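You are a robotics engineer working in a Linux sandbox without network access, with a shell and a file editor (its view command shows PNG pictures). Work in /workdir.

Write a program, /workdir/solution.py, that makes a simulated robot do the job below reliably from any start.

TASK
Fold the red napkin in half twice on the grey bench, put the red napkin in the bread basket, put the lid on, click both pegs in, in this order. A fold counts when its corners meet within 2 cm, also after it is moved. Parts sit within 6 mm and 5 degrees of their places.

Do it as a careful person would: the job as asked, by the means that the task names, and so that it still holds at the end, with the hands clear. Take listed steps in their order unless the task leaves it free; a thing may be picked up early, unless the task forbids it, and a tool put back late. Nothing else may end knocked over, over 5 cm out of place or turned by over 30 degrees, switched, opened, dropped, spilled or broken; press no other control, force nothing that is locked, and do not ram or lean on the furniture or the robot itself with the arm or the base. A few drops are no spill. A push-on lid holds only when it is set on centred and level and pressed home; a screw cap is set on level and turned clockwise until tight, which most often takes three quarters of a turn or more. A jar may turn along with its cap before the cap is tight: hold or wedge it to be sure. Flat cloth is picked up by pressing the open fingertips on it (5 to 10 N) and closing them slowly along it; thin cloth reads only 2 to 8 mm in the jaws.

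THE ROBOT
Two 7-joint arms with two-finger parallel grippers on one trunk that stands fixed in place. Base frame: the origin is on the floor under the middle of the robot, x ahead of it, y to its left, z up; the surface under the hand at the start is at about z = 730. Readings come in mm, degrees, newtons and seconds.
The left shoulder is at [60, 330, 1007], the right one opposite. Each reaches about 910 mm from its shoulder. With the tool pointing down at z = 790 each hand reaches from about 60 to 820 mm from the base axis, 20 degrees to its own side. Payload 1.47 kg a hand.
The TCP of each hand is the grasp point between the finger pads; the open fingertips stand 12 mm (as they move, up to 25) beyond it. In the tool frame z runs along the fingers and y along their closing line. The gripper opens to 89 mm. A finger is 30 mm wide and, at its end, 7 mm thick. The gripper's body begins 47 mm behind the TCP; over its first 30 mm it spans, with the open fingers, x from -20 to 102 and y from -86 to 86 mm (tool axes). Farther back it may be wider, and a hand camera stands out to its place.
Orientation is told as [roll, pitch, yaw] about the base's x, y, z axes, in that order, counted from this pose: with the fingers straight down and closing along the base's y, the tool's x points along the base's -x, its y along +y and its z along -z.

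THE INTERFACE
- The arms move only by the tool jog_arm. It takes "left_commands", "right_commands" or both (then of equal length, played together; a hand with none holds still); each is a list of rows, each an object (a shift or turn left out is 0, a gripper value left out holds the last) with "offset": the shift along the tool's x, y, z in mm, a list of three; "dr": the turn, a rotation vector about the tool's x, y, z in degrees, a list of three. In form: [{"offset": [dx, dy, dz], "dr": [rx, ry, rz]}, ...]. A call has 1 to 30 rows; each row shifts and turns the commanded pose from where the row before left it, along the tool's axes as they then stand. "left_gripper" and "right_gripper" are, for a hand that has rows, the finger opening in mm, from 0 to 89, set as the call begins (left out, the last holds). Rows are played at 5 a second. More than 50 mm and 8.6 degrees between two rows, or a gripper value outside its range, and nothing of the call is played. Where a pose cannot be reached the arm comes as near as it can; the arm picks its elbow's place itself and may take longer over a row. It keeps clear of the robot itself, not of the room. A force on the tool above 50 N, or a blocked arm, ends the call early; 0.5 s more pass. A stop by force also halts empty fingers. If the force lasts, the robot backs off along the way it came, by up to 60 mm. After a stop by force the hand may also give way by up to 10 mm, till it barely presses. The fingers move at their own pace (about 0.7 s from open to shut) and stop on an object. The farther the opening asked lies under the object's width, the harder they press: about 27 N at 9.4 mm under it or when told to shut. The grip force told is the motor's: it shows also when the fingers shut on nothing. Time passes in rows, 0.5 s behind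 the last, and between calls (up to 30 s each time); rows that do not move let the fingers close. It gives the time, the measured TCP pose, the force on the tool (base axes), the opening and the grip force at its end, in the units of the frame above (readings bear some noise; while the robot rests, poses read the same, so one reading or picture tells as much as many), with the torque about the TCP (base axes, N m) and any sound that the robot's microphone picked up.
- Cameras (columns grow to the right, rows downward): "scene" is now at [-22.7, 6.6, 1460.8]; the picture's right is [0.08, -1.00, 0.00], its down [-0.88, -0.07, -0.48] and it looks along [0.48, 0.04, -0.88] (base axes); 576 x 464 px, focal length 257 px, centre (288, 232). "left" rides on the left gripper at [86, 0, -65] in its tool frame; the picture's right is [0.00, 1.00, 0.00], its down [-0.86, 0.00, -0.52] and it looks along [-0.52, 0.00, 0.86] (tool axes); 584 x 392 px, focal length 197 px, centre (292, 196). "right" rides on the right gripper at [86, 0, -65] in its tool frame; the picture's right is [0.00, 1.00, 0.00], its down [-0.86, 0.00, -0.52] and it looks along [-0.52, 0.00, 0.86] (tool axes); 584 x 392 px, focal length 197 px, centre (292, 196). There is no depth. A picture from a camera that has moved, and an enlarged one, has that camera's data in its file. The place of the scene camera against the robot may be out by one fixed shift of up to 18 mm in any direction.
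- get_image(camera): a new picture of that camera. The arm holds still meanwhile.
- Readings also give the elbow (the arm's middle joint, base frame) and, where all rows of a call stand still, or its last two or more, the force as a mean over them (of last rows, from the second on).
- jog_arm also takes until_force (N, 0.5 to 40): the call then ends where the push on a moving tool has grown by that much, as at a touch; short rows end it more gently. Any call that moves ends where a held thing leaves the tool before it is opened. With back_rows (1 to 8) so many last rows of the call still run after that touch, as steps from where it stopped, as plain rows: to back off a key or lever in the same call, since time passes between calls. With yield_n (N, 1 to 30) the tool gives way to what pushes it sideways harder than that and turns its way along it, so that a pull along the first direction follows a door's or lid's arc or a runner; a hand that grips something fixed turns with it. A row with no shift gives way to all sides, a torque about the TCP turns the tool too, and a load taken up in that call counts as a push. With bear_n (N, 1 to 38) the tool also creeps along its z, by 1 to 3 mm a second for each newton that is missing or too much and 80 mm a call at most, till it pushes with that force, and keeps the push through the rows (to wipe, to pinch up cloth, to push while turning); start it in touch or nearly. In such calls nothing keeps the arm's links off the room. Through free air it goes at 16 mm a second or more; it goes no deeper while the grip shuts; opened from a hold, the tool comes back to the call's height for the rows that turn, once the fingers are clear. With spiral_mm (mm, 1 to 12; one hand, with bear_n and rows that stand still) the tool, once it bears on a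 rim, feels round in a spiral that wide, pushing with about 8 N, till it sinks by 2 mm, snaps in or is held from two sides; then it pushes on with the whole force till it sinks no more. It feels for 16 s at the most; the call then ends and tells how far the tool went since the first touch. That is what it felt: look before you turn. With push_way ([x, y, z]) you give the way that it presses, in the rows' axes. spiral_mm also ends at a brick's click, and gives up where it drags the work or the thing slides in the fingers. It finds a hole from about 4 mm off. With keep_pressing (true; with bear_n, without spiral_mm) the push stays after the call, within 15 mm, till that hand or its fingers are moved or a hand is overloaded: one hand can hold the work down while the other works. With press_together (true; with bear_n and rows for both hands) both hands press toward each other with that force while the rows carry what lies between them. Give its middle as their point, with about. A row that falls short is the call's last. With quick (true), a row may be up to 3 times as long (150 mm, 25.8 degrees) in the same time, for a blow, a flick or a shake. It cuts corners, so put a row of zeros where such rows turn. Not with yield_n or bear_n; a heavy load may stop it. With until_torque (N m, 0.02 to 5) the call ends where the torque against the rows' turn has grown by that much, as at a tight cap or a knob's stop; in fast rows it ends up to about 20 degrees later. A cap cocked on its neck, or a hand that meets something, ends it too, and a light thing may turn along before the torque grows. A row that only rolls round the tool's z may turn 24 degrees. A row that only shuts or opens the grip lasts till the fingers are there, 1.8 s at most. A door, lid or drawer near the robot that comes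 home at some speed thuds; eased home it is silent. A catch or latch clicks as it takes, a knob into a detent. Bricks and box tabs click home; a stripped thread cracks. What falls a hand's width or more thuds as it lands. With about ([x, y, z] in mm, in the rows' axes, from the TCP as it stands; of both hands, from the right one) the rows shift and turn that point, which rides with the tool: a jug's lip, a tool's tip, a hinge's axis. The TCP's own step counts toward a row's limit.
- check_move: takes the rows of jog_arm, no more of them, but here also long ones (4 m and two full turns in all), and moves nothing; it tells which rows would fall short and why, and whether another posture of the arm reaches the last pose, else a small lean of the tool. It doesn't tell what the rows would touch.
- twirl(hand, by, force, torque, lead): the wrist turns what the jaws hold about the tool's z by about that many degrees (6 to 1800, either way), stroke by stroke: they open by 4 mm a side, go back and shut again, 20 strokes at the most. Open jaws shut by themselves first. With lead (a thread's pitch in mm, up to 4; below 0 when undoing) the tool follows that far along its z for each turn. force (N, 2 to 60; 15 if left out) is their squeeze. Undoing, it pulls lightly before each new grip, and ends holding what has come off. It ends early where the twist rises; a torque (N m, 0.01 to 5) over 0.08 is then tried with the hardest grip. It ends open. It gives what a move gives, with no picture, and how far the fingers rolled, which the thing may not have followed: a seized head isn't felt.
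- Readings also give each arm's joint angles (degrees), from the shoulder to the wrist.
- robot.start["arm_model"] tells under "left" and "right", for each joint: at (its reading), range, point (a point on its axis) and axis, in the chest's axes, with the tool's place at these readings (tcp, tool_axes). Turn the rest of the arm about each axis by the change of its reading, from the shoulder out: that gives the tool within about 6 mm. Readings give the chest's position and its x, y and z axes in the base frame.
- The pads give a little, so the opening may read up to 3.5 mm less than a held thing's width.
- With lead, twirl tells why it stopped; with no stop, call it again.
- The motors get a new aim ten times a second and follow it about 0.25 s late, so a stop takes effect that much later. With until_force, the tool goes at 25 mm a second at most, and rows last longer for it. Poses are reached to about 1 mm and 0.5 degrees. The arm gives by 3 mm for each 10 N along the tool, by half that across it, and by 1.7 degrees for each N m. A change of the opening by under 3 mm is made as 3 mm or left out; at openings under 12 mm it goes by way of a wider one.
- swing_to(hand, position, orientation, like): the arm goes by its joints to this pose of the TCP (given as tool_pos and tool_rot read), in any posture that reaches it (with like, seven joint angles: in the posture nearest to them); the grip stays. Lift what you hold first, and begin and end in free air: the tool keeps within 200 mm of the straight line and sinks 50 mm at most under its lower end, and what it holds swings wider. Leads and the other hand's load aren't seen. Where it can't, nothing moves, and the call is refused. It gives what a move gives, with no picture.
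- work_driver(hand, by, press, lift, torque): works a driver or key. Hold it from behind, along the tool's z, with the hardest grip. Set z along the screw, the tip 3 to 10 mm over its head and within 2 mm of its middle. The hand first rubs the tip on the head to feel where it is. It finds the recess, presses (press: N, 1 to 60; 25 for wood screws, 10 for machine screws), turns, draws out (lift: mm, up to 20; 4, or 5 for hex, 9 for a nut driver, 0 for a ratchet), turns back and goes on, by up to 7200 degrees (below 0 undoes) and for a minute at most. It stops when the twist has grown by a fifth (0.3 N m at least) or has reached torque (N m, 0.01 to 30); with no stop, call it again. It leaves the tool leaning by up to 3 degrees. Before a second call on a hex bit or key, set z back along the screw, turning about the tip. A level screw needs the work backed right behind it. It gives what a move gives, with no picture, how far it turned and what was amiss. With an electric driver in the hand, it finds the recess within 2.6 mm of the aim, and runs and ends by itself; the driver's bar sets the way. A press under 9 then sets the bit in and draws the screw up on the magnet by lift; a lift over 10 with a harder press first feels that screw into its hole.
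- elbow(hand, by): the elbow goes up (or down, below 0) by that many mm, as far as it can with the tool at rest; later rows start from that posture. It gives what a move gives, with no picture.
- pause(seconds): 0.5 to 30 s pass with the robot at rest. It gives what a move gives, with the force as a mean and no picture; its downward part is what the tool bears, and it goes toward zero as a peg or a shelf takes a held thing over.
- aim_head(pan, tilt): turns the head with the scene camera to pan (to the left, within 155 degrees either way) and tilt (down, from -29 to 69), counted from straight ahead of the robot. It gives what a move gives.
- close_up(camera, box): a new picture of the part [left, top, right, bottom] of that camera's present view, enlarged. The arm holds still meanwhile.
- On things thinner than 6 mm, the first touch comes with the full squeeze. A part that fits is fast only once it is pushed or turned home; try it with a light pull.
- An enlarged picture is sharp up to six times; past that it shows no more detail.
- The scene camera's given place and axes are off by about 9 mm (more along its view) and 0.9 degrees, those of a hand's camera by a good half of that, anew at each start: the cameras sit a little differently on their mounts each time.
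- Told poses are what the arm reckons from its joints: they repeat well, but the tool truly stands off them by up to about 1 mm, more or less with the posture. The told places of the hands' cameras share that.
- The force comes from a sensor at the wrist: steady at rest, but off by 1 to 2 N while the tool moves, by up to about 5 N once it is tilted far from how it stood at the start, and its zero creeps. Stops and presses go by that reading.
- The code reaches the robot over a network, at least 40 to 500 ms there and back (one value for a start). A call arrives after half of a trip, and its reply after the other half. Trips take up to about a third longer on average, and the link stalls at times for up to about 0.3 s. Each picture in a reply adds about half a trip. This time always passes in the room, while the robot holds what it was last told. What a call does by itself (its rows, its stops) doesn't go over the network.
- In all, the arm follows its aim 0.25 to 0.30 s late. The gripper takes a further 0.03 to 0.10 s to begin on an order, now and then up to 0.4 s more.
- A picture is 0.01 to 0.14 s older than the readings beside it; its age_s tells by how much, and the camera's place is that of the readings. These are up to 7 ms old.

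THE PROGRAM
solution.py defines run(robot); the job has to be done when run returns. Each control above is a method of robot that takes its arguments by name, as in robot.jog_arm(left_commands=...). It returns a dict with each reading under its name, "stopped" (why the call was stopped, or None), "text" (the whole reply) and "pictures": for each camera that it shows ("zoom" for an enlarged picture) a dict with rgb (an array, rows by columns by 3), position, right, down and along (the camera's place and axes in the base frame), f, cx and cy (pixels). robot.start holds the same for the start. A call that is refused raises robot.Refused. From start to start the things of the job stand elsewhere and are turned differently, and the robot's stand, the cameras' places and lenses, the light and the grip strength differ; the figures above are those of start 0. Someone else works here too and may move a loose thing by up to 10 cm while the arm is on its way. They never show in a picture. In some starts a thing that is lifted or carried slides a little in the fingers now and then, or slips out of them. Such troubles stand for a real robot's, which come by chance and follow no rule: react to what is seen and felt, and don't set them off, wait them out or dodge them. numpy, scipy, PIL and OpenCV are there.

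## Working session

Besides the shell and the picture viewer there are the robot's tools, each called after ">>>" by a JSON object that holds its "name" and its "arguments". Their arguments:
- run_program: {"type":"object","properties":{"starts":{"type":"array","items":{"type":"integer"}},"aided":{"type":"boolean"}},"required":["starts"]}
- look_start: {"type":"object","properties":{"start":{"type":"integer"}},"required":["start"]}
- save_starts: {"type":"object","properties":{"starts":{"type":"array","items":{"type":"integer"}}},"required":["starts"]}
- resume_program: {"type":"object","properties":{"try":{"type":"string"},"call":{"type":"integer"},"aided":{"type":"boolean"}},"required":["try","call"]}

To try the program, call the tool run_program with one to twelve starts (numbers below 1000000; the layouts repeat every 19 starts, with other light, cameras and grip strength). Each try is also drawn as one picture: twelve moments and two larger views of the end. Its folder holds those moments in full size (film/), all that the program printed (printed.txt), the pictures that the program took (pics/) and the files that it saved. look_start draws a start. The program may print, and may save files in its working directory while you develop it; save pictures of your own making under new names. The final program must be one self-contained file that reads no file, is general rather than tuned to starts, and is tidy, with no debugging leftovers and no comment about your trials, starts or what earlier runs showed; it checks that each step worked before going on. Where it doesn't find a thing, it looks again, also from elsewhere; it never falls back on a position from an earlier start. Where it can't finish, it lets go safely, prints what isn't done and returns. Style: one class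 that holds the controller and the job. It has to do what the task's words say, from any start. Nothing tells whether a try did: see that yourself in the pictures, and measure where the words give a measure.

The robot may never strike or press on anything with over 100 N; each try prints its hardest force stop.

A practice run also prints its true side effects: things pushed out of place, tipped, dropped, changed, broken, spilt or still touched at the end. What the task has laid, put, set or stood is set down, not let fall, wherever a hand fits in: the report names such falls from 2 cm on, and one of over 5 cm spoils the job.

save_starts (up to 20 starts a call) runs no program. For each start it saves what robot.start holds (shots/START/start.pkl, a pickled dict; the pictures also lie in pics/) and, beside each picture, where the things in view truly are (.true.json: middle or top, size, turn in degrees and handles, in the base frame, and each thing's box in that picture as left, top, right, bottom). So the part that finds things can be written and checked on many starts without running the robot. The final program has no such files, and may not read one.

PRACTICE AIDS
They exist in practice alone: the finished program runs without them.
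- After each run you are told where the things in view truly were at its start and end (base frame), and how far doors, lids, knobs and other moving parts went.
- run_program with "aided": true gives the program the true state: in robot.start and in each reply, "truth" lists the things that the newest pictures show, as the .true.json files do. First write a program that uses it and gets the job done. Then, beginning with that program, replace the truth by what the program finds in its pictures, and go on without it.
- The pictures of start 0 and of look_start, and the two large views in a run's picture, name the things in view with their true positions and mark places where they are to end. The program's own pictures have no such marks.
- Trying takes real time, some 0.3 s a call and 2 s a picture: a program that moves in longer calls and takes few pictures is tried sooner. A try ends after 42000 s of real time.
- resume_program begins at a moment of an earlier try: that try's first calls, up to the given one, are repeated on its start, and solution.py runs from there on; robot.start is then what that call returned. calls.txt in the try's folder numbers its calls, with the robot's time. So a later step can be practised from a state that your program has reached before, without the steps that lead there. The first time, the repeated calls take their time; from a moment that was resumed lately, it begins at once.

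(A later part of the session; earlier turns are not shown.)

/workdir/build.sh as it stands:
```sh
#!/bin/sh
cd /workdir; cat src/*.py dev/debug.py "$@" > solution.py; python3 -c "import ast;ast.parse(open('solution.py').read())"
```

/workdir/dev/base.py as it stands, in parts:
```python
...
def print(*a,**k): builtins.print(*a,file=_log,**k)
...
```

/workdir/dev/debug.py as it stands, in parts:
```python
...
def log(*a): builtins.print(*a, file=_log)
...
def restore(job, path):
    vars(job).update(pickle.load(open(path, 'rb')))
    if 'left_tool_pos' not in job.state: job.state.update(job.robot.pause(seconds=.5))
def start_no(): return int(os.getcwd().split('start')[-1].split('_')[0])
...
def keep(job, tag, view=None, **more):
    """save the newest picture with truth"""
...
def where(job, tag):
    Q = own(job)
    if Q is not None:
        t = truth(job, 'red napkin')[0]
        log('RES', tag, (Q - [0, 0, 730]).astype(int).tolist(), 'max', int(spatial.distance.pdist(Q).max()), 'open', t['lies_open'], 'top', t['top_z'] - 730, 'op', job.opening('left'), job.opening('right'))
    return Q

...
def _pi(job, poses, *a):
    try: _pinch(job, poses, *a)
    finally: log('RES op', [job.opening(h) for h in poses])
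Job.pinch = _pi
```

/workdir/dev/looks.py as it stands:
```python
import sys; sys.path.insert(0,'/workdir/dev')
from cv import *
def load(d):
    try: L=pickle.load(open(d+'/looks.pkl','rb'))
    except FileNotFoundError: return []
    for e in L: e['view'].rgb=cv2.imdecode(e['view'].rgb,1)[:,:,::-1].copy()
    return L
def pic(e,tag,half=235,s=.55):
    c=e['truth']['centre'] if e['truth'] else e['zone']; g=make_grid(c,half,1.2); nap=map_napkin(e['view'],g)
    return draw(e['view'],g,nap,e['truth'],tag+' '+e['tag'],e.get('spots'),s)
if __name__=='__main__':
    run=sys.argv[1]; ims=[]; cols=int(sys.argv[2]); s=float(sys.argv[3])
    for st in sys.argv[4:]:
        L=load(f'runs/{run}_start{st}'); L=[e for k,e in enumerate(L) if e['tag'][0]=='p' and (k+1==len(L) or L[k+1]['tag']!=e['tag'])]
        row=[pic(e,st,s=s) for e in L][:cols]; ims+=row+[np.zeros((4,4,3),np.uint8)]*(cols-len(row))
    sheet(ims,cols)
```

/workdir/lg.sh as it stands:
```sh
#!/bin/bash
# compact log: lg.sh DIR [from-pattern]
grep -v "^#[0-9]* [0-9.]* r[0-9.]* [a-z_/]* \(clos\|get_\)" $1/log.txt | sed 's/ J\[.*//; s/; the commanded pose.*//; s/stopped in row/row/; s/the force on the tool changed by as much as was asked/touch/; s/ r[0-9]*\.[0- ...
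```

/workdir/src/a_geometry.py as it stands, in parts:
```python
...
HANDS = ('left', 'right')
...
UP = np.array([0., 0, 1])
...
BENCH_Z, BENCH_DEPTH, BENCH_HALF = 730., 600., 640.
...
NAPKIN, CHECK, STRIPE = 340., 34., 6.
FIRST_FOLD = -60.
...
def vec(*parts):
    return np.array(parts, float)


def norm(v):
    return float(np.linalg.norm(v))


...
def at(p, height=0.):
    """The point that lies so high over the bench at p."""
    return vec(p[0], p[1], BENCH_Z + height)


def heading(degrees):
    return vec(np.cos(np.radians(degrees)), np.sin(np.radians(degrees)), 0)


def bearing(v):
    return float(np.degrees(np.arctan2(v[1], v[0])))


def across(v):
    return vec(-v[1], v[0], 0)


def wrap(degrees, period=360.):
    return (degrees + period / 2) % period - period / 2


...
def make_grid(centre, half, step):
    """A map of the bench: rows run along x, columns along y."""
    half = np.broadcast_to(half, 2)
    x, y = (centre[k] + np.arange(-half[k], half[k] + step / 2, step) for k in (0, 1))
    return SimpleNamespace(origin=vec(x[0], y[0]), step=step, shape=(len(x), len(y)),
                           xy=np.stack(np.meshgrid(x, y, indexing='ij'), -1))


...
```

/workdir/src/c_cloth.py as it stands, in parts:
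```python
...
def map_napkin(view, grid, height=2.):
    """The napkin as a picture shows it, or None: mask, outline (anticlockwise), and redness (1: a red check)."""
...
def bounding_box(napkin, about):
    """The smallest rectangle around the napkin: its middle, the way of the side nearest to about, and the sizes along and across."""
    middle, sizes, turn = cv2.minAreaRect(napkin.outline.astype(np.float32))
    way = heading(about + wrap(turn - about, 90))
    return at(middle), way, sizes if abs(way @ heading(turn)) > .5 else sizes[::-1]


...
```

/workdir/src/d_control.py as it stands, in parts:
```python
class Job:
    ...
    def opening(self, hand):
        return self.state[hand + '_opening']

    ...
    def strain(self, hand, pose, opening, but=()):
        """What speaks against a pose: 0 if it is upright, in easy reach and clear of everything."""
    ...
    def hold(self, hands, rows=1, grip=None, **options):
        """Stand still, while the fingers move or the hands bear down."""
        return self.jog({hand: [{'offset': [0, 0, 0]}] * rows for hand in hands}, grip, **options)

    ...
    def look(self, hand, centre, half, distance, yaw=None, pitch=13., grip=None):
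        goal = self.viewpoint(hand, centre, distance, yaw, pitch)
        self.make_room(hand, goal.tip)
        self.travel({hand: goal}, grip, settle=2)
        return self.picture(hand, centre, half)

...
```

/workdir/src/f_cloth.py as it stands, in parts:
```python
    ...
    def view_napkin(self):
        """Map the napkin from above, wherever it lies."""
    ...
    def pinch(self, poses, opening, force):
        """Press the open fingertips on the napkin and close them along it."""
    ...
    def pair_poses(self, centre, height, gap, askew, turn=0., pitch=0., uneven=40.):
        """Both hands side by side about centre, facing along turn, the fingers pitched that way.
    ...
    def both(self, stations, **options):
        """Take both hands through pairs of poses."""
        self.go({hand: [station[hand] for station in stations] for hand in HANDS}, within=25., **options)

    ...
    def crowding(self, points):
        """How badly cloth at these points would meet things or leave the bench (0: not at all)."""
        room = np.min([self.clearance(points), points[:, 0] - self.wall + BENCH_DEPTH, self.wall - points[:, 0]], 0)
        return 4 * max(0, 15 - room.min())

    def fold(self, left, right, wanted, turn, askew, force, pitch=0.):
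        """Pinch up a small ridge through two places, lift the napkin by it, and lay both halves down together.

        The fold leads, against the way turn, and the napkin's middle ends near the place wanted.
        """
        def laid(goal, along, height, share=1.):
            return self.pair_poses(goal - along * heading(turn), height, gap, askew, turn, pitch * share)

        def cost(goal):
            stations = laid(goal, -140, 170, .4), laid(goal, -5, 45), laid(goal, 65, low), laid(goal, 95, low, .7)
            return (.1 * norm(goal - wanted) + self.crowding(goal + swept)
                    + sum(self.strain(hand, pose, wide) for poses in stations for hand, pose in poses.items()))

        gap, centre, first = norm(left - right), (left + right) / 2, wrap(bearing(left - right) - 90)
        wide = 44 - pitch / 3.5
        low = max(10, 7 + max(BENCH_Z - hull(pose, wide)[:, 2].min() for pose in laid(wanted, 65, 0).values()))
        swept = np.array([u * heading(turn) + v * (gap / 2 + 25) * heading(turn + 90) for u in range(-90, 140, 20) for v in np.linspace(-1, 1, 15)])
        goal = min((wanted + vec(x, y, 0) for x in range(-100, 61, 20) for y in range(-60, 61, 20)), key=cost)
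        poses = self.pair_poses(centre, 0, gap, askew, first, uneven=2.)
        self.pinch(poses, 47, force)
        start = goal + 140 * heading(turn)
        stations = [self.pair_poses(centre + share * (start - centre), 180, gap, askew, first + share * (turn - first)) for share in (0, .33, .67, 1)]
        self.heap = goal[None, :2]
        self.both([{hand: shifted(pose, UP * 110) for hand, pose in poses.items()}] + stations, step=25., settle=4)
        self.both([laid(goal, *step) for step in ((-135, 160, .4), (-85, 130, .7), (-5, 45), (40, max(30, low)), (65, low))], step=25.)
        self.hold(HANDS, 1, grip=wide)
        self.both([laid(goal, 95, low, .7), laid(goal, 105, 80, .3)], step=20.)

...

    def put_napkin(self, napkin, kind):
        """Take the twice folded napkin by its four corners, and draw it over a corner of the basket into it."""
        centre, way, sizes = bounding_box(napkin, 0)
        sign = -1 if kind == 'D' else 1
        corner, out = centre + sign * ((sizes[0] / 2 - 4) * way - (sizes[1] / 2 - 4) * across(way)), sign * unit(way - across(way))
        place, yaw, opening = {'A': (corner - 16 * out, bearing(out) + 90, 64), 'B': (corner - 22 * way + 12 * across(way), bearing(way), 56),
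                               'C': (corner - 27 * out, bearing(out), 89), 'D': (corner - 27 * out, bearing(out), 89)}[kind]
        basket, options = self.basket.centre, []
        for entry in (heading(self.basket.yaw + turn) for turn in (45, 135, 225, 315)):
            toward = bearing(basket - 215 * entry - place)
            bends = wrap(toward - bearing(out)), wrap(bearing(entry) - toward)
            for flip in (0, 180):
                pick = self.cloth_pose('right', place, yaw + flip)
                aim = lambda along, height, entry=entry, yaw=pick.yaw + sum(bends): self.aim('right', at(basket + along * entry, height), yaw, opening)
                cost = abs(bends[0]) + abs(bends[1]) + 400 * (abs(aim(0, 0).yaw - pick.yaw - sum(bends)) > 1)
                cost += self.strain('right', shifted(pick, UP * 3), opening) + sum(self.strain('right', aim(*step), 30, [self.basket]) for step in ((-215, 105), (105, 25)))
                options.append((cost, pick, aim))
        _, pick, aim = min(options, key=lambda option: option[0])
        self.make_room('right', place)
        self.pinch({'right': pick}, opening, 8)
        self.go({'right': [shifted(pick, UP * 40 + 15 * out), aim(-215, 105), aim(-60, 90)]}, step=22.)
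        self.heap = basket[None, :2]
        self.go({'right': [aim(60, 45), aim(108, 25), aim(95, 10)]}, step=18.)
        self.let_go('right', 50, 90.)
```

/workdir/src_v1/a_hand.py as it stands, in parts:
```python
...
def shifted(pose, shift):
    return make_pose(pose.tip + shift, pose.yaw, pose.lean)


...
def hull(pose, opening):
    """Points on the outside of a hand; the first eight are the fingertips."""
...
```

```bash
cd /workdir; python3 - <<'E'
s=open('src/f_cloth.py').read()
a=s.index("    def fold(self"); b=s.index("    def put_napkin")
new='''    def fold(self, left, right, wanted, turn, askew, opening, force, pitch=0.):
        """Pinch up a ridge through two places, lift the napkin by it, and lay both halves down together.

        The fold leads, against the way turn, and the napkin's middle ends near the place wanted.
        """
        def laid(goal, along, height, share=1.):
            return self.pair_poses(goal - along * heading(turn), height, gap, askew, turn, pitch * share)

        def cost(goal):
            stations = laid(goal, -140, 170, .4), laid(goal, -5, 45), laid(goal, end, low), laid(goal, 95, low, .7)
            return (.1 * norm(goal - wanted) + self.crowding(goal + swept)
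                    + sum(self.strain(hand, pose, wide) for poses in stations for hand, pose in poses.items()))

        gap, centre, first = norm(left - right), (left + right) / 2, wrap(bearing(left - right) - 90)
        wide, hang, end = 44 - pitch / 3.5, (NAPKIN - opening) / 2, 88 - opening / 2
        low = max(10, 7 + max(BENCH_Z - hull(pose, wide)[:, 2].min() for pose in laid(wanted, end, 0).values()))
        swept = np.array([u * heading(turn) + v * (gap / 2 + 25) * heading(turn + 90) for u in range(-90, 140, 20) for v in np.linspace(-1, 1, 15)])
        goal = min((wanted + vec(x, y, 0) for x in range(-100, 61, 20) for y in range(-60, 61, 20)), key=cost)
        poses = self.pair_poses(centre, 0, gap, askew, first, uneven=2.)
        self.pinch(poses, opening, force)
        start = goal + 140 * heading(turn)
        stations = [self.pair_poses(centre + share * (start - centre), hang + 34, gap, askew, first + share * (turn - first)) for share in (0, .33, .67, 1)]
        self.heap = goal[None, :2]
        self.both([{hand: shifted(pose, UP * 100) for hand, pose in poses.items()}], step=25.)
        where(self, 'lifted')
        self.both(stations, step=25., settle=4)
        where(self, 'hanging')
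        path = (-135, hang + 14, .4), (-85, hang - 16, .7), (end - 70, 45), (end - 25, max(30, low)), (end, low)
        self.both([laid(goal, *step) for step in path], step=25.)
        where(self, 'laid')
        self.hold(HANDS, 1, grip=wide)
        self.both([laid(goal, 95, low, .7), laid(goal, 105, 80, .3)], step=20.)

    def fold_once(self, middles):
        way = middles['left'].way
        self.fold(middles['left'].place + 20 * way, middles['right'].place - 20 * way, self.zone + vec(10, 10, 0), FIRST_FOLD,
                  {'left': 0, 'right': 180}, 47, 8)

    def fold_again(self, napkin, opening, force, pitch):
        centre, way, (width, _) = bounding_box(napkin, FIRST_FOLD)
        self.fold(centre - (width / 2 - 30) * way, centre + (width / 2 - 26) * way, self.zone + vec(85, 0, 0), 0, dict.fromkeys(HANDS, 0), opening, force, pitch)

'''
open('src/f_cloth.py','w').write(s[:a]+new+s[b:])
s=open('dev/debug.py').read()
s=s.replace("    finally: log('RES op', [job.opening(h) for h in poses])","    finally:\n        log('RES op', [job.opening(h) for h in poses])\n        if getattr(job, 'verbose', 0): where(job, 'pinched')")
open('dev/debug.py','w').write(s)
E
cat > dev/k3.py <<'E'
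def main(job):
    restore(job, '../058_start%d/state_half.pkl' % start_no()); job.verbose = 1
    nap = job.view_napkin(); keep(job, 'half'); where(job, 'H')
    job.fold_again(nap, 84, 12, 40); nap = job.view_napkin(); keep(job, 'quarter'); where(job, 'Q')
    job.put_napkin(nap, 'D'); job._view = job.look('right', at(job.basket.centre, 8), 170, 400); keep(job, 'basket'); where(job, 'B')
E
./build.sh dev/k3.py; cat src/c_cloth.py
```

```text
# ---------------------------------------------------------------- reading the napkin

def map_napkin(view, grid, height=2.):
    """The napkin as a picture shows it, or None: mask, outline (anticlockwise), and redness (1: a red check)."""
    image, seen = top_view(view, grid, height)
    look = colours(image, seen)
    peg = morph(morph(look.peg, cv2.MORPH_OPEN, 6 / grid.step), cv2.MORPH_DILATE, 3 / grid.step)
    red = morph(morph(look.napkin & ~peg, cv2.MORPH_CLOSE, 6 / grid.step), cv2.MORPH_OPEN, 3 / grid.step)
    parts = blobs(red)
    if not parts or parts[0].sum() * grid.step ** 2 < 60 ** 2:
        return None
    redness = look.redness / np.percentile(look.redness[parts[0]], 80)
    mask = parts[0] | (morph(parts[0], cv2.MORPH_DILATE, 6 / grid.step) & (redness > .17) & ~peg)
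    mask = ndimage.binary_fill_holes(morph(mask, cv2.MORPH_CLOSE, 5 / grid.step))
    border = max(cv2.findContours(mask.astype(np.uint8), cv2.RETR_EXTERNAL, cv2.CHAIN_APPROX_NONE)[0], key=len)
    line = ndimage.gaussian_filter1d(grid.origin + border[:, 0, ::-1] * grid.step, 2, axis=0, mode='wrap')
    line = line if cv2.contourArea(line.astype(np.float32), True) > 0 else line[::-1]
    way = np.r_[0, np.cumsum(np.linalg.norm(np.diff(line, axis=0), axis=1))]
    outline = np.column_stack([np.interp(np.arange(0, way[-1]), way, line[:, k]) for k in (0, 1)])
    return SimpleNamespace(grid=grid, mask=mask, redness=redness, outline=outline, area=mask.sum() * grid.step ** 2,
                           image=image, centre=at(grid.xy[mask].mean(0)), whole=seen[morph(mask, cv2.MORPH_DILATE, 3)].all()
                           and not (mask[[0, -1]].any() or mask[:, [0, -1]].any()))


def bends(outline, span):
    """By how many degrees an outline turns at each point, judged over span to either side (above 0: outward)."""
    before, after = outline - np.roll(outline, span, 0), np.roll(outline, -span, 0) - outline
    return wrap(np.degrees(np.arctan2(after[:, 1], after[:, 0]) - np.arctan2(before[:, 1], before[:, 0])))


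def match_check(napkin, origin, way, side, offsets, turns, pattern):
    """Where a piece of the check pattern fits best near origin, its u along way and its v to that side.

    Gives the fit (1 at best), the origin and the way.
    """
    uv, wanted = pattern
    ways = np.array([heading(bearing(way) + turn)[:2] for turn in turns])
    frames = np.stack([ways, side * ways[:, ::-1] * (-1, 1)], 1)
    shifts = np.array([(u, v) for u in offsets[0] for v in offsets[1]])
    values = sample(napkin.grid, napkin.redness, origin[:2] + (shifts[:, None] + uv) @ frames[:, None])
    values -= values.mean(-1, keepdims=True)
    fit = values @ unit(wanted - wanted.mean()) / (np.linalg.norm(values, axis=-1) + 1e-6)
    turn, shift = np.unravel_index(fit.argmax(), fit.shape)
    return float(fit.max()), at(origin[:2] + shifts[shift] @ frames[turn]), vec(*ways[turn], 0)


def check_pattern(u_range, v_range, corner):
    """Points around the first red check at the napkin's edge or corner, with their redness."""
    u, v = np.meshgrid(np.arange(*u_range, 1.), np.arange(*v_range, 1.), indexing='ij')
    redness = np.where((u % CHECK >= CHECK - STRIPE) | (v % CHECK >= CHECK - STRIPE), .3, 1.)
    redness[(v < 0) | (corner & (u < 0))] = .12
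    redness = ndimage.gaussian_filter(redness, 1.5, mode='nearest')
    return np.column_stack([u[::2, ::2].ravel(), v[::2, ::2].ravel()]) + .5, redness[::2, ::2].ravel()


def cream_sign(napkin, origin, way, inward):
    """Above 0 if a cream stripe runs along the edge outside the red check at origin."""
    line = origin + np.arange(5, 25, 2.)[:, None] * way
    band, bench, stripe = (vec(*(np.median(sample(napkin.grid, napkin.image[..., channel], line + depth * inward))
                                 for channel in range(3))) for depth in (-4, -12, 31))
    return float((band - bench) @ (stripe - bench) / max(norm(stripe - bench) ** 2, 1) - .42)


def find_corners(napkin):
    """The napkin's own corners that lie flat on the bare bench, best first.

    Each has its tip, the ways of its two edges and whether these are cream.
    """
    outline, pattern = napkin.outline, check_pattern((-5, 46), (-5, 46), True)
    bend = bends(outline, 24)
    corners = []
    for k in np.flatnonzero((bend == ndimage.maximum_filter1d(bend, 41, mode='wrap')) & (bend > 55) & (bend < 125)):
        tip = outline[k]
        middle = unit(outline[(k + 24) % len(outline)] - tip) + unit(outline[k - 24] - tip)
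        fit, origin, way = match_check(napkin, tip, heading(bearing(middle) - 45), 1, [np.arange(-6, 8, 1.5)] * 2,
                                       range(-15, 16, 3), pattern)
        ways = [way, across(way)]
        creaminess = [cream_sign(napkin, origin, ways[j], ways[1 - j]) for j in (0, 1)]
        cream = [sign > 0 for sign in creaminess]
        tip = origin - STRIPE * (cream[0] * ways[1] + cream[1] * ways[0])
        corners.append(SimpleNamespace(fit=fit, tip=tip, origin=origin, ways=ways, cream=cream, creaminess=creaminess))
    return sorted(corners, key=lambda corner: -corner.fit)


def follow_edge(napkin, corner, j):
    """The checks along one edge of a corner, as far as that edge lies open.

    Each has a point on the edge, the ways along and inward, and how flat the napkin lies there (1 at best).
    """
    side, rim, inner = 1 - 2 * j, check_pattern((-14, 42), (-10, 22), False), check_pattern((-10, 38), (6, 66), False)
    origin, way, checks = corner.origin, corner.ways[j], []
    for _ in range(9):
        fit, origin, way = match_check(napkin, origin + CHECK * way, way, side, (np.arange(-9, 3.1, 1.5), np.arange(-9, 9.1, 1.5)),
                                       range(-30, 31, 5), rim)
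        inward = side * across(way)
        if fit < .6 or sample(napkin.grid, napkin.mask.astype(float), [origin + 14 * way - 12 * inward])[0] > .5:
            break
        flat = match_check(napkin, origin, way, side, [np.arange(-3, 3.1, 1.5)] * 2, range(-12, 13, 3), inner)[0]
        checks.append(SimpleNamespace(point=origin + 14 * way - STRIPE * corner.cream[j] * inward, way=way, inward=inward, flat=flat))
    return checks


def make_hold(place, way, inward=None, corner=False):
    """A place to lift by, the way from it along the held edge to the other hand, and, on a true edge, the way inward."""
    return SimpleNamespace(place=at(place), way=unit(at(way) - at((0, 0))), inward=inward, corner=corner)


def find_holds(napkin):
    """Pairs of places to lift the napkin by, each with its merit.

    Best are the corners of a whole edge, then a corner and a far point of its edge, then any two ends of the heap.
    """
    def by_corner(corner, j):
        return make_hold(corner.tip, corner.ways[j], corner.ways[1 - j], True)

    corners = [corner for corner in find_corners(napkin) if corner.fit > .76]
    pairs = []
    for corner in corners:
        corner.edges = [follow_edge(napkin, corner, j) for j in (0, 1)]
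        for j, checks in enumerate(corner.edges):
            for count, check in enumerate(checks, 1):
                merit = 12 + 7 * count - 2 * sum(other.flat < .45 for other in checks[:count]) + 110 * (min(check.flat, .65) - .5)
                far = make_hold(check.point, -check.way, check.inward)
                pairs.append((merit + 40 * (corner.fit - .8), [by_corner(corner, j), far]))
    for k, a in enumerate(corners):
        for b in corners[:k]:
            ends = [[(norm(one.edges[j][-1].point - other.tip) if len(one.edges[j]) > 7 else 99,
                      -one.ways[j] @ (other.tip - one.tip), j) for j in (0, 1)] for one, other in ((a, b), (b, a))]
            joined, length = min(min(ends[0])[0], min(ends[1])[0]) < 45, norm(a.tip - b.tip)
            if length < NAPKIN + 12 and (joined or (sum(a.cream) + sum(b.cream)) % 2):
                i, j = (min(end, key=lambda edge: (edge[0] > 45, edge[1]))[2] for end in ends)
                whole = joined and max(len(a.edges[i]), len(b.edges[j])) == 9 and length > NAPKIN - 20
                pairs.append((20 + 15 * joined + 60 * whole + 20 * (a.fit + b.fit), [by_corner(a, i), by_corner(b, j)]))
    outline = napkin.outline
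    bend = bends(outline, 30)
    ends = [outline[k] + 24 * across(unit(outline[(k + 30) % len(outline)] - outline[k - 30]))[:2]
            for k in np.flatnonzero((bend == ndimage.maximum_filter1d(bend, 51, mode='wrap')) & (bend > 15))]
    for k, a in enumerate(ends):
        pairs += [(min(norm(a - b), 300) / 12, [make_hold(a, b - a), make_hold(b, a - b)]) for b in ends[:k]]
    return [(merit, holds) for merit, holds in pairs if norm(holds[0].place - holds[1].place) > 105 + 20 * sum(hold.corner for hold in holds)]


def bounding_box(napkin, about):
    """The smallest rectangle around the napkin: its middle, the way of the side nearest to about, and the sizes along and across."""
    middle, sizes, turn = cv2.minAreaRect(napkin.outline.astype(np.float32))
    way = heading(about + wrap(turn - about, 90))
    return at(middle), way, sizes if abs(way @ heading(turn)) > .5 else sizes[::-1]


def find_middle_line(napkin):
    """If the napkin lies spread out: the middles of its left and right edges, as holds."""
    centre, ahead, _ = bounding_box(napkin, 0)
    left = across(ahead)
    corners = {(np.sign((corner.tip - centre) @ ahead), np.sign((corner.tip - centre) @ left)): corner
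               for corner in find_corners(napkin)[::-1] if corner.fit > .74}
    if len(corners) < 4 or napkin.area < .965 * NAPKIN ** 2 or any(
            abs(norm(a.tip - b.tip) - NAPKIN / 2 * norm(vec(*p) - q)) > 13 for p, a in corners.items() for q, b in corners.items()):
        return None
    along = {key: int(abs(corner.ways[1] @ ahead) > .7) for key, corner in corners.items()}
    cream_end = np.sign(sum(key[0] * corner.creaminess[1 - along[key]] for key, corner in corners.items()))
    pattern, middles = check_pattern((-48, 42), (-6, 46), False), {hand: [] for hand in HANDS}
    for key, corner in corners.items():
        j, checks = along[key], follow_edge(napkin, corner, along[key])
        if len(checks) >= 5:
            _, origin, way = match_check(napkin, checks[4].point - 14 * checks[4].way, checks[4].way, 1 - 2 * j,
                                         (np.arange(-3, 3.1, .5), np.arange(-2, 9.)), range(-4, 5), pattern)
            middle = origin - STRIPE * ((key[0] == cream_end) * way + corner.cream[j] * (1 - 2 * j) * across(way))
            middles[HANDS[int(key[1] < 0)]].append(middle)
    if any(not found or norm(found[0] - found[-1]) > 7 for found in middles.values()):
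        return None
    middles = {hand: np.mean(found, 0) for hand, found in middles.items()}
    return {hand: make_hold(middles[hand], SIDE[hand] * (middles['right'] - middles['left'])) for hand in HANDS}
```

>>> {"name": "resume_program", "arguments": {"try": "058_start28", "call": 95, "aided": true}}

```text
start 28: the program ran to its end; ended at 258 s after 25 calls; force stops 0; side effects: none; picture: runs/062_start28/film.png
truly, at the start (base frame, mm): red napkin middle [446.0, 128.0, 751.0], its own corners [[553.0, 190.0, 738.0], [494.0, 74.0, 731.0], [505.0, 88.0, 750.0], [309.0, 195.0, 731.0]], 28% lying open; grey bench top [475.0, 140.0, 730.0], turned -90.0 degrees; bread basket top [379.0, -209.0, 734.0], turned -9.0 degrees; bread basket middle [379.0, -209.0, 757.0], turned -9.0 degrees; woven basket lid middle [397.0, 599.0, 757.0], turned -107.0 degrees; red lid peg middle [365.0, 352.0, 740.0], turned 22.0 degrees; red lid peg middle [260.0, 217.0, 740.0], turned 82.0 degrees
truly, at the end (base frame, mm): red napkin middle [552.0, 145.0, 734.0], its own corners [[663.0, 93.0, 731.0], [630.0, 65.0, 734.0], [624.0, 57.0, 731.0], [633.0, 63.0, 731.0]], 27% lying open; grey bench top [475.0, 140.0, 730.0], turned -90.0 degrees; bread basket top [379.0, -209.0, 734.0], turned -9.0 degrees; bread basket middle [379.0, -209.0, 757.0], turned -9.0 degrees; woven basket lid middle [397.0, 599.0, 757.0], turned -107.0 degrees; red lid peg middle [370.0, 397.0, 741.0], turned 47.0 degrees; red lid peg middle [277.0, 392.0, 741.0], turned -90.0 degrees
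ERR a hand does not get to its place
```

```bash
cd /workdir; grep -h "RES\|Error" runs/062*/log.txt | cut -c1-200; cat dev/tags.py dev/sheet.py; ls runs/062*/ runs/062*/pics
```

```text
RES half call 2 t 217 sides 4 346 6 345 diag 348 342 open 0.51 top 12.0
RES H [[620, 166, 1], [619, 162, 1], [320, -12, 8], [322, -8, 4]] max 348 open 0.51 top 12.0 op 43.7 43.7
RES op [4.1, 3.3]
RES pinched [[592, 181, 1], [581, 154, 1], [355, 5, 7], [353, 7, 4]] max 295 open 0.41 top 39.0 op 4.1 3.3
RES lifted [[543, 142, 1], [528, 115, 1], [405, 33, 4], [405, 34, 3]] max 175 open 0.25 top 131.0 op 4.1 3.3
RES hanging [[672, 97, 1], [701, 64, 27], [665, 61, 21], [671, 62, 20]] max 51 open 0.07 top 190.0 op 4.1 3.3
RES laid [[663, 93, 1], [629, 65, 4], [624, 57, 1], [633, 63, 1]] max 53 open 0.25 top 48.0 op 4.1 3.3
RES quarter call 19 t 249 sides 43 10 10 42 diag 53 4 open 0.27 top 26.0
RES Q [[663, 93, 1], [630, 65, 4], [624, 57, 1], [633, 63, 1]] max 53 open 0.27 top 26.0 op 32.9 32.6
RES op [88.8]
RES pinched [[663, 93, 1], [630, 65, 4], [624, 57, 1], [633, 63, 1]] max 53 open 0.27 top 26.0 op 32.9 88.8
    raise RuntimeError('a hand does not get to its place')
RuntimeError: a hand does not get to its place
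# tags.py RUN COLS SCALE HALF tag,tag starts...
import sys; sys.path.insert(0,'/workdir/dev')
from looks import *
run=sys.argv[1]; cols=int(sys.argv[2]); s=float(sys.argv[3]); half=float(sys.argv[4]); tags=sys.argv[5].split(','); ims=[]
for d in sorted(glob.glob(f'runs/{run}_*')):
    st=d.split('start')[-1]
    if sys.argv[6:] and st not in sys.argv[6:]: continue
    for e in load(d):
        if e['tag'] in tags: ims.append(pic(e,st,half,s))
sheet(ims,cols)
import sys; sys.path.insert(0,'/workdir/dev')
from looks import *
cols=int(sys.argv[1]); s=float(sys.argv[2]); half=float(sys.argv[3]); skip=int(sys.argv[4]); ims=[]
for d in sys.argv[5:]:
    for g in sorted(glob.glob('runs/'+d+'*')):
        row=[pic(e,g[5:].replace('_start','/'),half,s) for e in load(g)[skip:]]
        ims+=row+[np.zeros((4,4,3),np.uint8)]*(-len(row)%cols)
sheet(ims,cols)
runs/062_start28/:
calls.txt
film
film.png
log.txt
looks.pkl
pics
printed.txt
solution.py

runs/062_start28/pics:
122_zoom.json
122_zoom.png
124_zoom.json
124_zoom.png
125_scene.json
125_scene.png
132_scene.json
132_scene.png
134_scene.json
134_scene.png
136_scene.json
136_scene.png
138_scene.json
138_scene.png
142_zoom.json
142_zoom.png
143_scene.json
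143_scene.png
148_scene.json
148_scene.png
```

```bash
cd /workdir; ./lg.sh runs/062_start28 260 | tail -32 | cut -c1-260; python3 - <<'E'
import cv2,numpy as np
ims=[cv2.imread('runs/062_start28/pics/%s.png'%n) for n in ('124_zoom','142_zoom')]
sc=[cv2.resize(cv2.imread('runs/062_start28/pics/%s_scene.png'%n)[130:330,140:380],None,fx=1.96,fy=1.96,interpolation=cv2.INTER_CUBIC)[:392,:467] for n in ('132','134','136','138')]
top=np.hstack(ims); bot=np.hstack(sc)
W=max(top.shape[1],bot.shape[1]); pad=lambda a:np.pad(a,((0,0),(0,W-a.shape[1]),(0,0)))
cv2.imwrite('view/m.png',np.vstack([pad(top),pad(bot)]))
E
```

```text
#1 216.9 view_napkin/travel left=5 right=5 l [ 428.3 83. 1103.5] y-90 l[ 0. 13.] F[-0.1, 0.2, 0.0] o43.7/0 r [ 399.8 -439.8 1010.1] y90 F[0.0, 0.1, -0.2] o43.7/0
RES half call 2 t 217 sides 4 346 6 345 diag 348 342 open 0.51 top 12.0
RES H [[620, 166, 1], [619, 162, 1], [320, -12, 8], [322, -8, 4]] max 348 open 0.51 top 12.0 op 43.7 43.7
#4 223.1 fold/pinch/press/travel left=16 right=16 leftG=84.0 rightG=84.0 l [398.5 196.3 746.6] y-60 l[ 8. -14.] F[0.0, -0.1, -0.1] o83.6/0 r [458.3 92.8 747.2] y120 l[-8. 14.] F[-1.2, 0.3, 0.8] o83.6/0
#5 224.5 fold_again/fold/pinch/press left=4 right=4 until_force=12 l [399.5 197.2 725.5] y-60 l[ 8. -14.] F[-0.1, 0.0, -0.3] o83.6/0 r [458.7 93.6 725.6] y120 l[-8. 14.] F[-0.9, 0.4, 1.3] o83.6/0
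#6 225.5 fold/pinch/press/hold left=2 right=2 bear_n=12 l [401. 196.1 723.8] y-60 l[ 8. -14.] F[-1.9, 1.4, 10.8][0.05, 0.16, 0.01] o85.8/5 r [459.4 94.3 724.4] y120 l[-8. 14.] F[-3.1, -1.7, 10.5][-0.31, -0.04, -0.03] o85.1/4
#7 231.1 fold_again/fold/pinch/hold left=1 right=1 leftG=0.0 rightG=0.0 bear_n=12 l [400.8 198.1 735. ] y-60 l[ 8. -14.] F[-1.2, 2.1, 13.0][-0.03, 0.15, -0.04] o4.1/28 r [460.5 94.4 735. ] y120 l[-8. 15.] F[-1.6, 0.9, 10.1][-0.19, -0.23, -0.05] o4.1/7
#8 231.9 fold_again/fold/pinch left=1 right=1 l [398.9 197.9 742.3] y-60 l[ 8. -14.] F[0.2, -0.5, -0.4] o4.1/28 r [458.2 92.6 739.6] y120 l[-8. 14.] F[-1.5, 1.1, 0.7] o3.3/5
RES op [4.1, 3.3]
RES pinched [[592, 181, 1], [581, 154, 1], [355, 5, 7], [353, 7, 4]] max 295 open 0.41 top 39.0 op 4.1 3.3
#10 233.4 fold_again/fold left=4 right=4 l [398.3 197.5 830.3] y-60 l[ 8. -14.] F[0.2, -0.2, -0.1] o4.1/28 r [459.7 93.5 830.9] y120 l[-8. 14.] F[-1.3, 0.8, 0.6] o3.3/5
RES lifted [[543, 142, 1], [528, 115, 1], [405, 33, 4], [405, 34, 3]] max 175 open 0.25 top 131.0 op 4.1 3.3
#12 237.9 fold_again/fold left=19 right=19 l [682.6 202.3 891.1] y-90 l[ 16. -16.] F[0.0, -0.1, -0.2] o4.1/28 r [681.3 81.9 891.4] y90 l[17. 16.] F[-0.9, 2.2, -0.3] o3.3/4
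RES hanging [[672, 97, 1], [701, 64, 27], [665, 61, 21], [671, 62, 20]] max 51 open 0.07 top 190.0 op 4.1 3.3
#14 241.2 fold_again/fold left=12 right=12 l [494.7 202.2 755.8] y-90 l[ 40. -16.] F[0.0, 0.0, -0.5] o4.1/28 r [495.2 83. 754.9] y90 l[40. 16.] F[-1.0, 4.0, -1.1] o3.3/5
RES laid [[663, 93, 1], [629, 65, 4], [624, 57, 1], [633, 63, 1]] max 53 open 0.25 top 48.0 op 4.1 3.3
#16 242.2 fold_again/fold/hold left=1 right=1 leftG=32.57142857142857 rightG=32.57142857142857 l [495.8 202.4 755.6] y-90 l[ 40. -16.] F[-0.2, -0.1, -0.5] o32.9/0 r [495.4 83. 755.1] y90 l[40. 16.] F[-0.9, 3.8, -1.3] o32.6/0
#17 244.6 fold_again/fold left=6 right=6 l [436.1 203.1 810.3] y-90 l[ 12. -16.] F[0.0, 0.1, -0.2] o32.9/0 r [436.8 83. 810.3] y90 l[12. 16.] F[-1.1, 2.0, 0.2] o32.6/0
#18 248.6 view_napkin/travel left=17 right=17 l [ 540.5 78.2 1103.4] y-90 l[ 0. 13.] F[-0.1, 0.4, -0.1] o32.9/0 r [ 399.5 -439.9 1010.9] y90 F[-0.2, 0.3, -0.3] o32.6/0
RES quarter call 19 t 249 sides 43 10 10 42 diag 53 4 open 0.27 top 26.0
RES Q [[663, 93, 1], [630, 65, 4], [624, 57, 1], [633, 63, 1]] max 53 open 0.27 top 26.0 op 32.9 32.6
#21 251.8 put_napkin/make_room/rest/travel left=11 l [ 399.6 440.9 1010.9] y-90 F[0.2, 0.3, -0.2] o32.9/0
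#22 255.8 put_napkin/pinch/press/travel right=19 rightG=89.0 r [461.8 60.9 870. ] y124 F[-0.3, 0.3, -0.2] o88.8/0 > right hand out of reach, approached as far as the arm can: row 14 (row 14: joint 6 at its end (1 is at the shoulder); short by 37.0 mm and 2.0 d
#23 256.8 put_napkin/pinch/press/travel right=5 rightG=89.0 r [462.1 62.6 869.7] y125 F[-0.3, 0.6, -0.4] o88.8/0 > right hand out of reach, approached as far as the arm can: row 1 (row 1: joint 6 at its end (1 is at the shoulder); short by 39.0 mm and 2.0 degr
#24 257.6 put_napkin/pinch/press/travel right=5 rightG=89.0 r [461.9 65. 868. ] y125 l[1. 0.] F[-0.4, 0.7, -0.2] o88.8/0 > right hand out of reach, approached as far as the arm can: row 1 (row 1: joint 6 at its end (1 is at the shoulder); short by 38.0 mm and 
RES op [88.8]
RES pinched [[663, 93, 1], [630, 65, 4], [624, 57, 1], [633, 63, 1]] max 53 open 0.27 top 26.0 op 32.9 88.8
Traceback (most recent call last): File "solution.py", line 1459, in run try: main(job) ~~~~^^^^^ File "solution.py", line 1505, in main job.put_napkin(nap, 'D'); job._view = job.look('right', at(job.basket.centre, 8), 170, 400); keep(job, 'basket'); where(job
RuntimeError: a hand does not get to its place
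```

View /workdir/view/m.png

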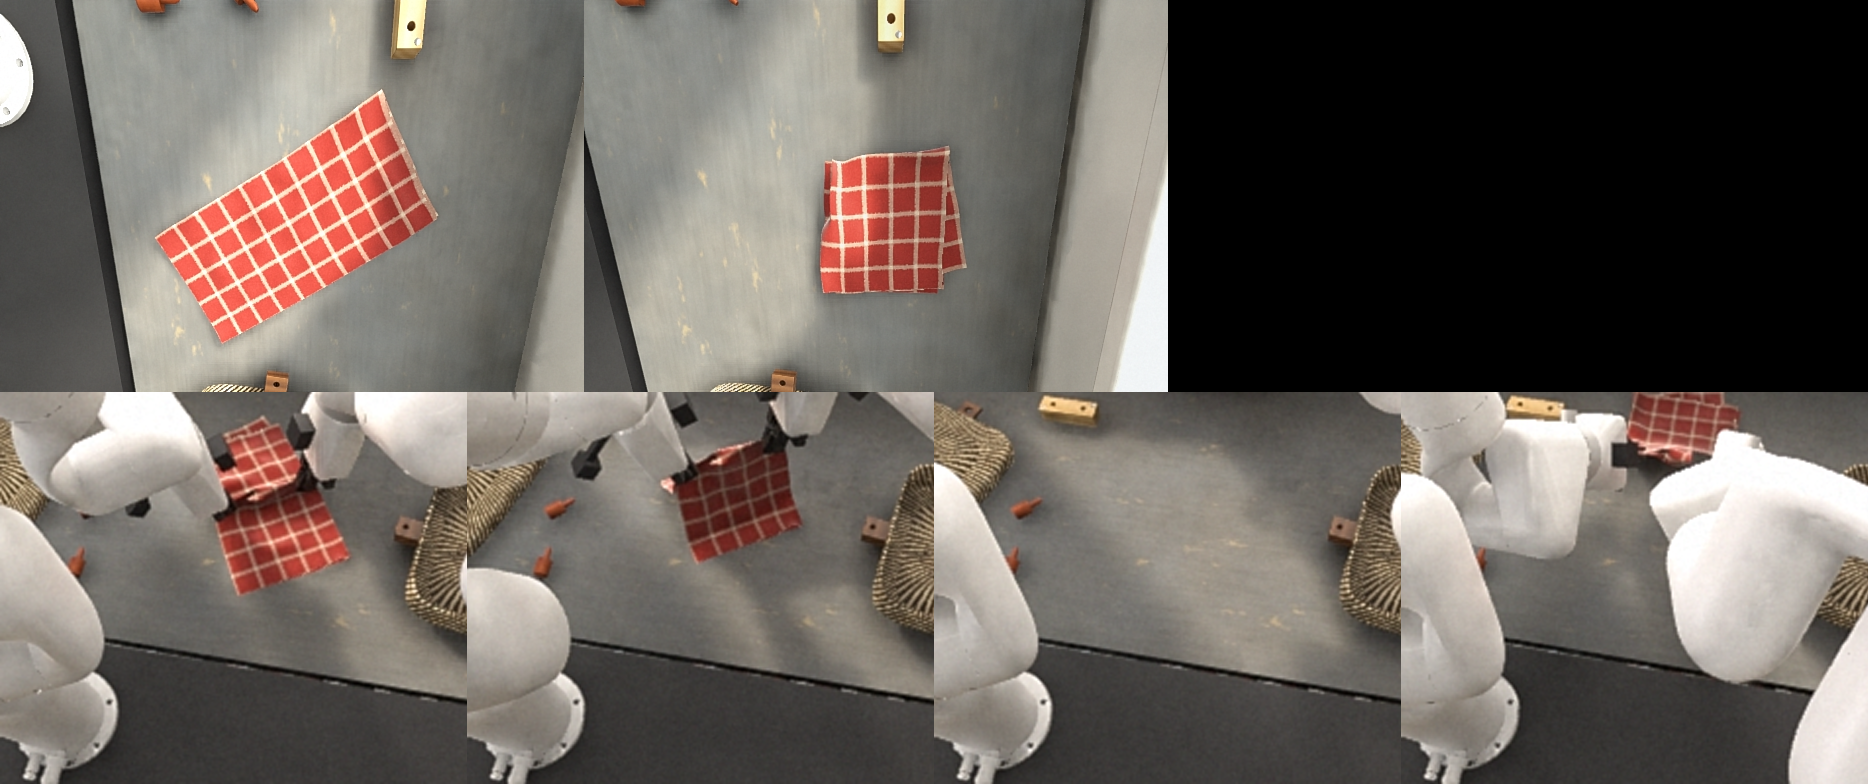

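```bash
cd /workdir; for d in runs/058*; do echo -n "${d##*start}: "; python3 - $d <<'E'
import sys,re
t=open(sys.argv[1]+'/log.txt').read()
i=t.find('MARK half')
if i<0: print(); sys.exit()
t=t[i:t.find('MARK quarter')]
blocks=re.split(r'\n(?=#)',t)
out=[]
for b in blocks:
    if 'leftG=0.0' in b or (out and len(out)<4):
        out.append(' '.join(re.findall(r' o([0-9.]+/[0-9]+)',b)))
print(' | '.join(out), re.findall(r'quarter.*sides(.*) open',t))
E
done; grep -h "leftG=0.0" -A3 runs/058_start20/log.txt | tail -8 | cut -c1-250
```

```text
20: 3.2/25 4.1/24 | 3.2/25 4.1/25 | 3.2/25 4.1/26 | 3.2/25 3.6/25 [' 6 5 6 1 diag 6 7']
21: 3.1/28 2.7/4 | 2.0/28 2.4/4 | 2.0/28 2.4/3 | 2.0/28 2.4/3 [' 136 10 207 101 diag 145 201']
22: 2.9/13 4.8/7 | 2.0/11 1.5/28 | 2.0/11 1.5/28 | 2.0/11 1.5/28 [' 17 192 70 166 diag 205 153']
23: 
24: 4.0/10 3.6/9 | 3.6/8 3.6/9 | 3.6/8 3.6/9 | 3.1/8 3.1/9 [' 39 27 7 41 diag 35 31']
25: 
26: 4.0/10 3.6/9 | 3.6/8 3.6/8 | 3.6/8 3.6/8 | 3.6/8 3.2/8 [' 12 4 3 7 diag 7 6']
27: 2.9/28 2.4/10 | 2.9/28 1.9/10 | 2.9/28 1.9/10 | 2.9/28 1.9/10 [' 79 8 102 68 diag 87 95']
28: 1.9/7 3.3/8 | 1.9/7 2.2/6 | 1.9/6 2.2/5 | 1.9/8 2.2/6 [' 159 1 224 73 diag 159 223']
29: 4.8/6 2.4/5 | 4.0/4 2.4/5 | 4.0/4 2.4/5 | 3.6/3 2.4/5 [' 8 53 78 130 diag 61 124']
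30: 4.1/6 2.4/7 | 1.9/27 2.4/7 | 1.9/27 2.4/6 | 1.9/27 2.4/6 [' 144 23 153 109 diag 149 141']
31: 3.0/7 3.0/5 | 3.0/7 2.3/3 | 3.0/7 2.3/3 | 3.0/7 2.3/3 [' 57 73 29 45 diag 64 74']
      l [415.5 148.3 730.8] y-89 l[0. 0.] F[0.2, 0.2, 3.9][0.0, 0.01, -0.01] o2.0/25 J[-17, 16, 41, 143, -25, 26, 137]
      r [ 418.8 -146.9  730.8] y-90 l[0. 0.] F[-0.3, 0.4, 8.2][-0.03, 0.04, -0.01] o2.4/4 J[52, 13, -23, 143, 13, 24, -73]
#84 197.8 r9.5 fold_once/fold/pinch jog_ left=1 right=1
--
#94 226.3 r29.3 fold_again/fold/pinch/hold jog_ left=1 right=1 leftG=0.0 rightG=0.0 bear_n=10
      l [448.1  72.3 735.1] y-61 l[  9. -14.] F[-1.9, -1.5, 10.8][0.07, 0.09, 0.04] o3.2/25 J[-1, 19, 30, 143, -6, 6, 152]
      r [508.  -25.9 735.3] y120 l[-7. 15.] F[0.3, -0.1, 10.0][0.0, -0.04, 0.02] o4.1/24 J[36, 32, -8, 111, 32, 41, 64]
#95 227.3 r12.7 fold_again/fold/pinch jog_ left=1 right=1
```

```bash
cd /workdir; cat dev/looks.py; python3 - <<'E'
import sys; sys.path.insert(0,'/workdir/dev')
from looks import *
for d in sorted(glob.glob('runs/058_*')):
    L={e['tag']:e for e in load(d)}
    if 'half' not in L: continue
    Q=np.array(L['half']['truth']['own_corners']); way=heading(-60)
    P=np.array(L['quarter']['truth']['own_corners'])
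    print(d[-2:], 'u', ((Q-Q.mean(0))@way).round(0), 'v', ((Q-Q.mean(0))@across(way)).round(0), 'z', Q[:,2]-730, 'Q', ((P-P.mean(0))[:,:2]).round().astype(int).tolist())
E
```

```text
import sys; sys.path.insert(0,'/workdir/dev')
from cv import *
def load(d):
    try: L=pickle.load(open(d+'/looks.pkl','rb'))
    except FileNotFoundError: return []
    for e in L: e['view'].rgb=cv2.imdecode(e['view'].rgb,1)[:,:,::-1].copy()
    return L
def pic(e,tag,half=235,s=.55):
    c=e['truth']['centre'] if e['truth'] else e['zone']; g=make_grid(c,half,1.2); nap=map_napkin(e['view'],g)
    return draw(e['view'],g,nap,e['truth'],tag+' '+e['tag'],e.get('spots'),s)
if __name__=='__main__':
    run=sys.argv[1]; ims=[]; cols=int(sys.argv[2]); s=float(sys.argv[3])
    for st in sys.argv[4:]:
        L=load(f'runs/{run}_start{st}'); L=[e for k,e in enumerate(L) if e['tag'][0]=='p' and (k+1==len(L) or L[k+1]['tag']!=e['tag'])]
        row=[pic(e,st,s=s) for e in L][:cols]; ims+=row+[np.zeros((4,4,3),np.uint8)]*(cols-len(row))
    sheet(ims,cols)
20 u [-0.  3. -2. -1.] v [ 170. -171. -170.  171.] z [1. 4. 3. 1.] Q [[0, -2], [-4, 1], [2, 3], [2, -3]]
21 u [ 1.  2. -0. -3.] v [ 177.  169. -175. -171.] z [1. 5. 5. 4.] Q [[35, 54], [9, -80], [3, -88], [-48, 113]]
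22 u [-0. -3.  2.  1.] v [ 169. -162. -176.  169.] z [15. 15.  1.  1.] Q [[5, -95], [4, -82], [-35, 106], [26, 70]]
24 u [ 1.  1. -2. -1.] v [ 170. -169. -172.  171.] z [6. 3. 2. 4.] Q [[-17, -22], [-11, 18], [11, 0], [16, 4]]
26 u [ 3. -3.  0. -0.] v [-173. -169.  171.  170.] z [5. 1. 1. 3.] Q [[-4, -6], [4, 4], [2, 0], [-2, 1]]
27 u [-0.  1.  1. -2.] v [ 176.  166. -175. -168.] z [ 6.  3. 10.  8.] Q [[38, 28], [-5, -38], [-9, -45], [-24, 56]]
28 u [-2.  1.  2. -1.] v [ 174.  171. -175. -171.] z [1. 1. 8. 4.] Q [[6, 65], [18, -94], [18, -94], [-42, 122]]
29 u [ 1.  1. -4.  1.] v [ 175. -168. -175.  168.] z [1. 5. 1. 1.] Q [[-9, -48], [-13, -40], [-12, 13], [35, 75]]
30 u [-1. -2.  2.  1.] v [ 177.  163. -174. -166.] z [ 1. 22.  1.  1.] Q [[56, 66], [-6, -62], [2, -73], [-53, 70]]
31 u [ 3.  4. -1. -6.] v [-176.  171.  172. -166.] z [1. 2. 3. 2.] Q [[-20, 25], [37, 29], [2, -36], [-20, -19]]
```

```bash
cd /workdir; grep "^      r" runs/062_start28/log.txt | sed 's/ F.* J/ J/' | cut -c1-120; python3 - <<'E'
import sys,pickle; sys.path.insert(0,'/workdir/dev')
from looks import *
s=pickle.load(open(sorted(glob.glob('shots/*/start.pkl'))[0],'rb'))
print([j['range'] for j in s['arm_model']['right']['joints']] if 'joints' in s['arm_model']['right'] else s['arm_model']['right'])
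for d in sorted(glob.glob('runs/058_*')):
    L={e['tag']:e for e in load(d)}
    if 'half' not in L: continue
    e=L['half']; Q=np.array(e['truth']['own_corners']); g=make_grid(e['truth']['centre'],(290,250),1.2); nap=map_napkin(e['view'],g)
    c,way,(w,l)=bounding_box(nap,-60)
    u=(nap.outline-c[:2])@way[:2]; v=(nap.outline-c[:2])@across(way)[:2]
    prof=[np.round(u[(abs(v-k)<10)&(u>0)].mean(),1) for k in (-150,-80,-25,25,80,150)]
    back=[np.round(u[(abs(v-k)<10)&(u<0)].mean(),1) for k in (-150,-25,25,150)]
    print(d[-2:], round(w), round(l), 'true u', ((Q-c)@way).round(0), 'v', ((Q-c)@across(way)).round(0), 'edge', np.array(prof), np.array(back))
E
```

```text
      r [ 399.8 -439.8 1010.1] y90 l[0. 0.] J[119, 30, -146, 128, 17, 78, 56]
      r [458.3  92.8 747.2] y120 l[-8. 14.] J[78, 44, -44, 101, 58, 56, 65]
      r [458.7  93.6 725.6] y120 l[-8. 14.] J[77, 47, -43, 101, 61, 55, 63]
      r [459.4  94.3 724.4] y120 l[-8. 14.] J[77, 48, -43, 100, 61, 55, 64]
      r [460.5  94.4 735. ] y120 l[-8. 15.] J[77, 46, -43, 101, 60, 55, 63]
      r [458.2  92.6 739.6] y120 l[-8. 14.] J[78, 45, -43, 102, 59, 55, 64]
      r [459.7  93.5 830.9] y120 l[-8. 14.] J[82, 37, -50, 100, 50, 63, 71]
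      r [681.3  81.9 891.4] y90 l[17. 16.] J[66, 53, -54, 73, 58, 55, 95]
      r [495.2  83.  754.9] y90 l[40. 16.] J[102, 53, -48, 112, 127, 3, 40]
      r [495.4  83.  755.1] y90 l[40. 16.] J[102, 53, -48, 112, 127, 3, 40]
      r [436.8  83.  810.3] y90 l[12. 16.] J[17, 42, 48, 94, 134, -42, -8]
      r [ 399.5 -439.9 1010.9] y90 l[-0. -0.] J[-84, 33, 96, 101, 147, -84, -73]
      r [461.8  60.9 870. ] y124 l[ 0. -0.] J[35, 72, 64, 27, 121, -95, -66]
      r [462.1  62.6 869.7] y125 l[0. 0.] J[34, 72, 65, 29, 120, -94, -64]
      r [461.9  65.  868. ] y125 l[1. 0.] J[35, 73, 66, 26, 119, -95, -66]
{'at': [80.18, -31.19, -47.99, 123.8, -23.21, 79.11, -138.89], 'range': [[-175.0, 175.0], [-116.0, 118.0], [-175.0, 175.0], [-3.0, 181.0], [-175.0, 175.0], [-95.0, 178.0], [-175.0, 175.0]], 'point': [[60.0, -330.0, 0.0], [60.0, -330.0, 0.0], [34.1, -479.5, 250.7], [77.7, -456.5, 268.9], [360.8, -248.8, 274.5], [360.8, -248.8, 274.5], [418.1, -198.8, 177.6]], 'axis': [[0.0, 0.0, 1.0], [-0.9854, 0.1705, 0.0], [-0.0883, -0.5103, 0.8555], [-0.5511, 0.7404, 0.3848], [0.7386, 0.6474, -0.188], [-0.6595, 0.7517, -0.0025], [0.0024, -0.0012, -1.0]], 'slides': [False, False, False, False, False, False, False], 'tcp': [418.5, -199.0, 27.8], 'tool_axes': [[-1.0, -0.0026, -0.0024], [-0.0026, 1.0, -0.0012], [0.0024, -0.0012, -1.0]]}
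20 176 347 true u [82. 85. 81. 81.] v [ 173. -168. -167.  174.] edge [84.8 86.2 87.2 86.9 86.9 86.3] [-87.8 -85.6 -85.3 -87.7]
21 175 350 true u [80. 82. 84. 82.] v [ 179.  171. -173. -169.] edge [84.6 86.8 87.3 86.5 87.  83.7] [-87.4 -84.4 -84.4 -87. ]
22 178 352 true u [80. 76. 81. 80.] v [ 170. -161. -176.  169.] edge [83.1 87.5 87.9 87.5 87.  84.2] [-88.5 -85.6 -86.1 -88.8]
24 176 345 true u [85. 85. 82. 83.] v [ 174. -166. -169.  175.] edge [84.  87.3 87.1 86.5 86.1 83.6] [-87.7 -84.9 -85.2 -87.7]
26 175 346 true u [84. 79. 81. 80.] v [-175. -171.  169.  168.] edge [83.7 86.  86.7 87.1 86.4 85.8] [-87.5 -83.1 -83.9 -87.4]
27 176 351 true u [81. 82. 85. 81.] v [ 176.  166. -176. -168.] edge [84.7 86.7 87.7 87.7 86.  83.4] [-87.7 -86.2 -85.3 -87. ]
28 176 348 true u [79. 82. 85. 82.] v [ 176.  173. -173. -169.] edge [86.2 87.2 87.7 87.5 86.2 83.5] [-87.6 -83.8 -83.2 -87.2]
29 176 348 true u [82. 82. 77. 83.] v [ 178. -165. -172.  171.] edge [83.4 86.3 87.3 86.4 86.9 85.1] [-87.7 -83.6 -85.6 -88.1]
30 177 349 true u [76. 75. 82. 80.] v [ 179.  165. -172. -164.] edge [85.6 87.9 87.9 87.3 86.5 83.7] [-88.2 -84.6 -84.9 -87.9]
31 179 348 true u [80. 80. 75. 71.] v [-177.  170.  170. -168.] edge [83.6 89.  89.2 89.4 87.4 81.8] [-89.1 -84.6 -84.  -89.6]
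```

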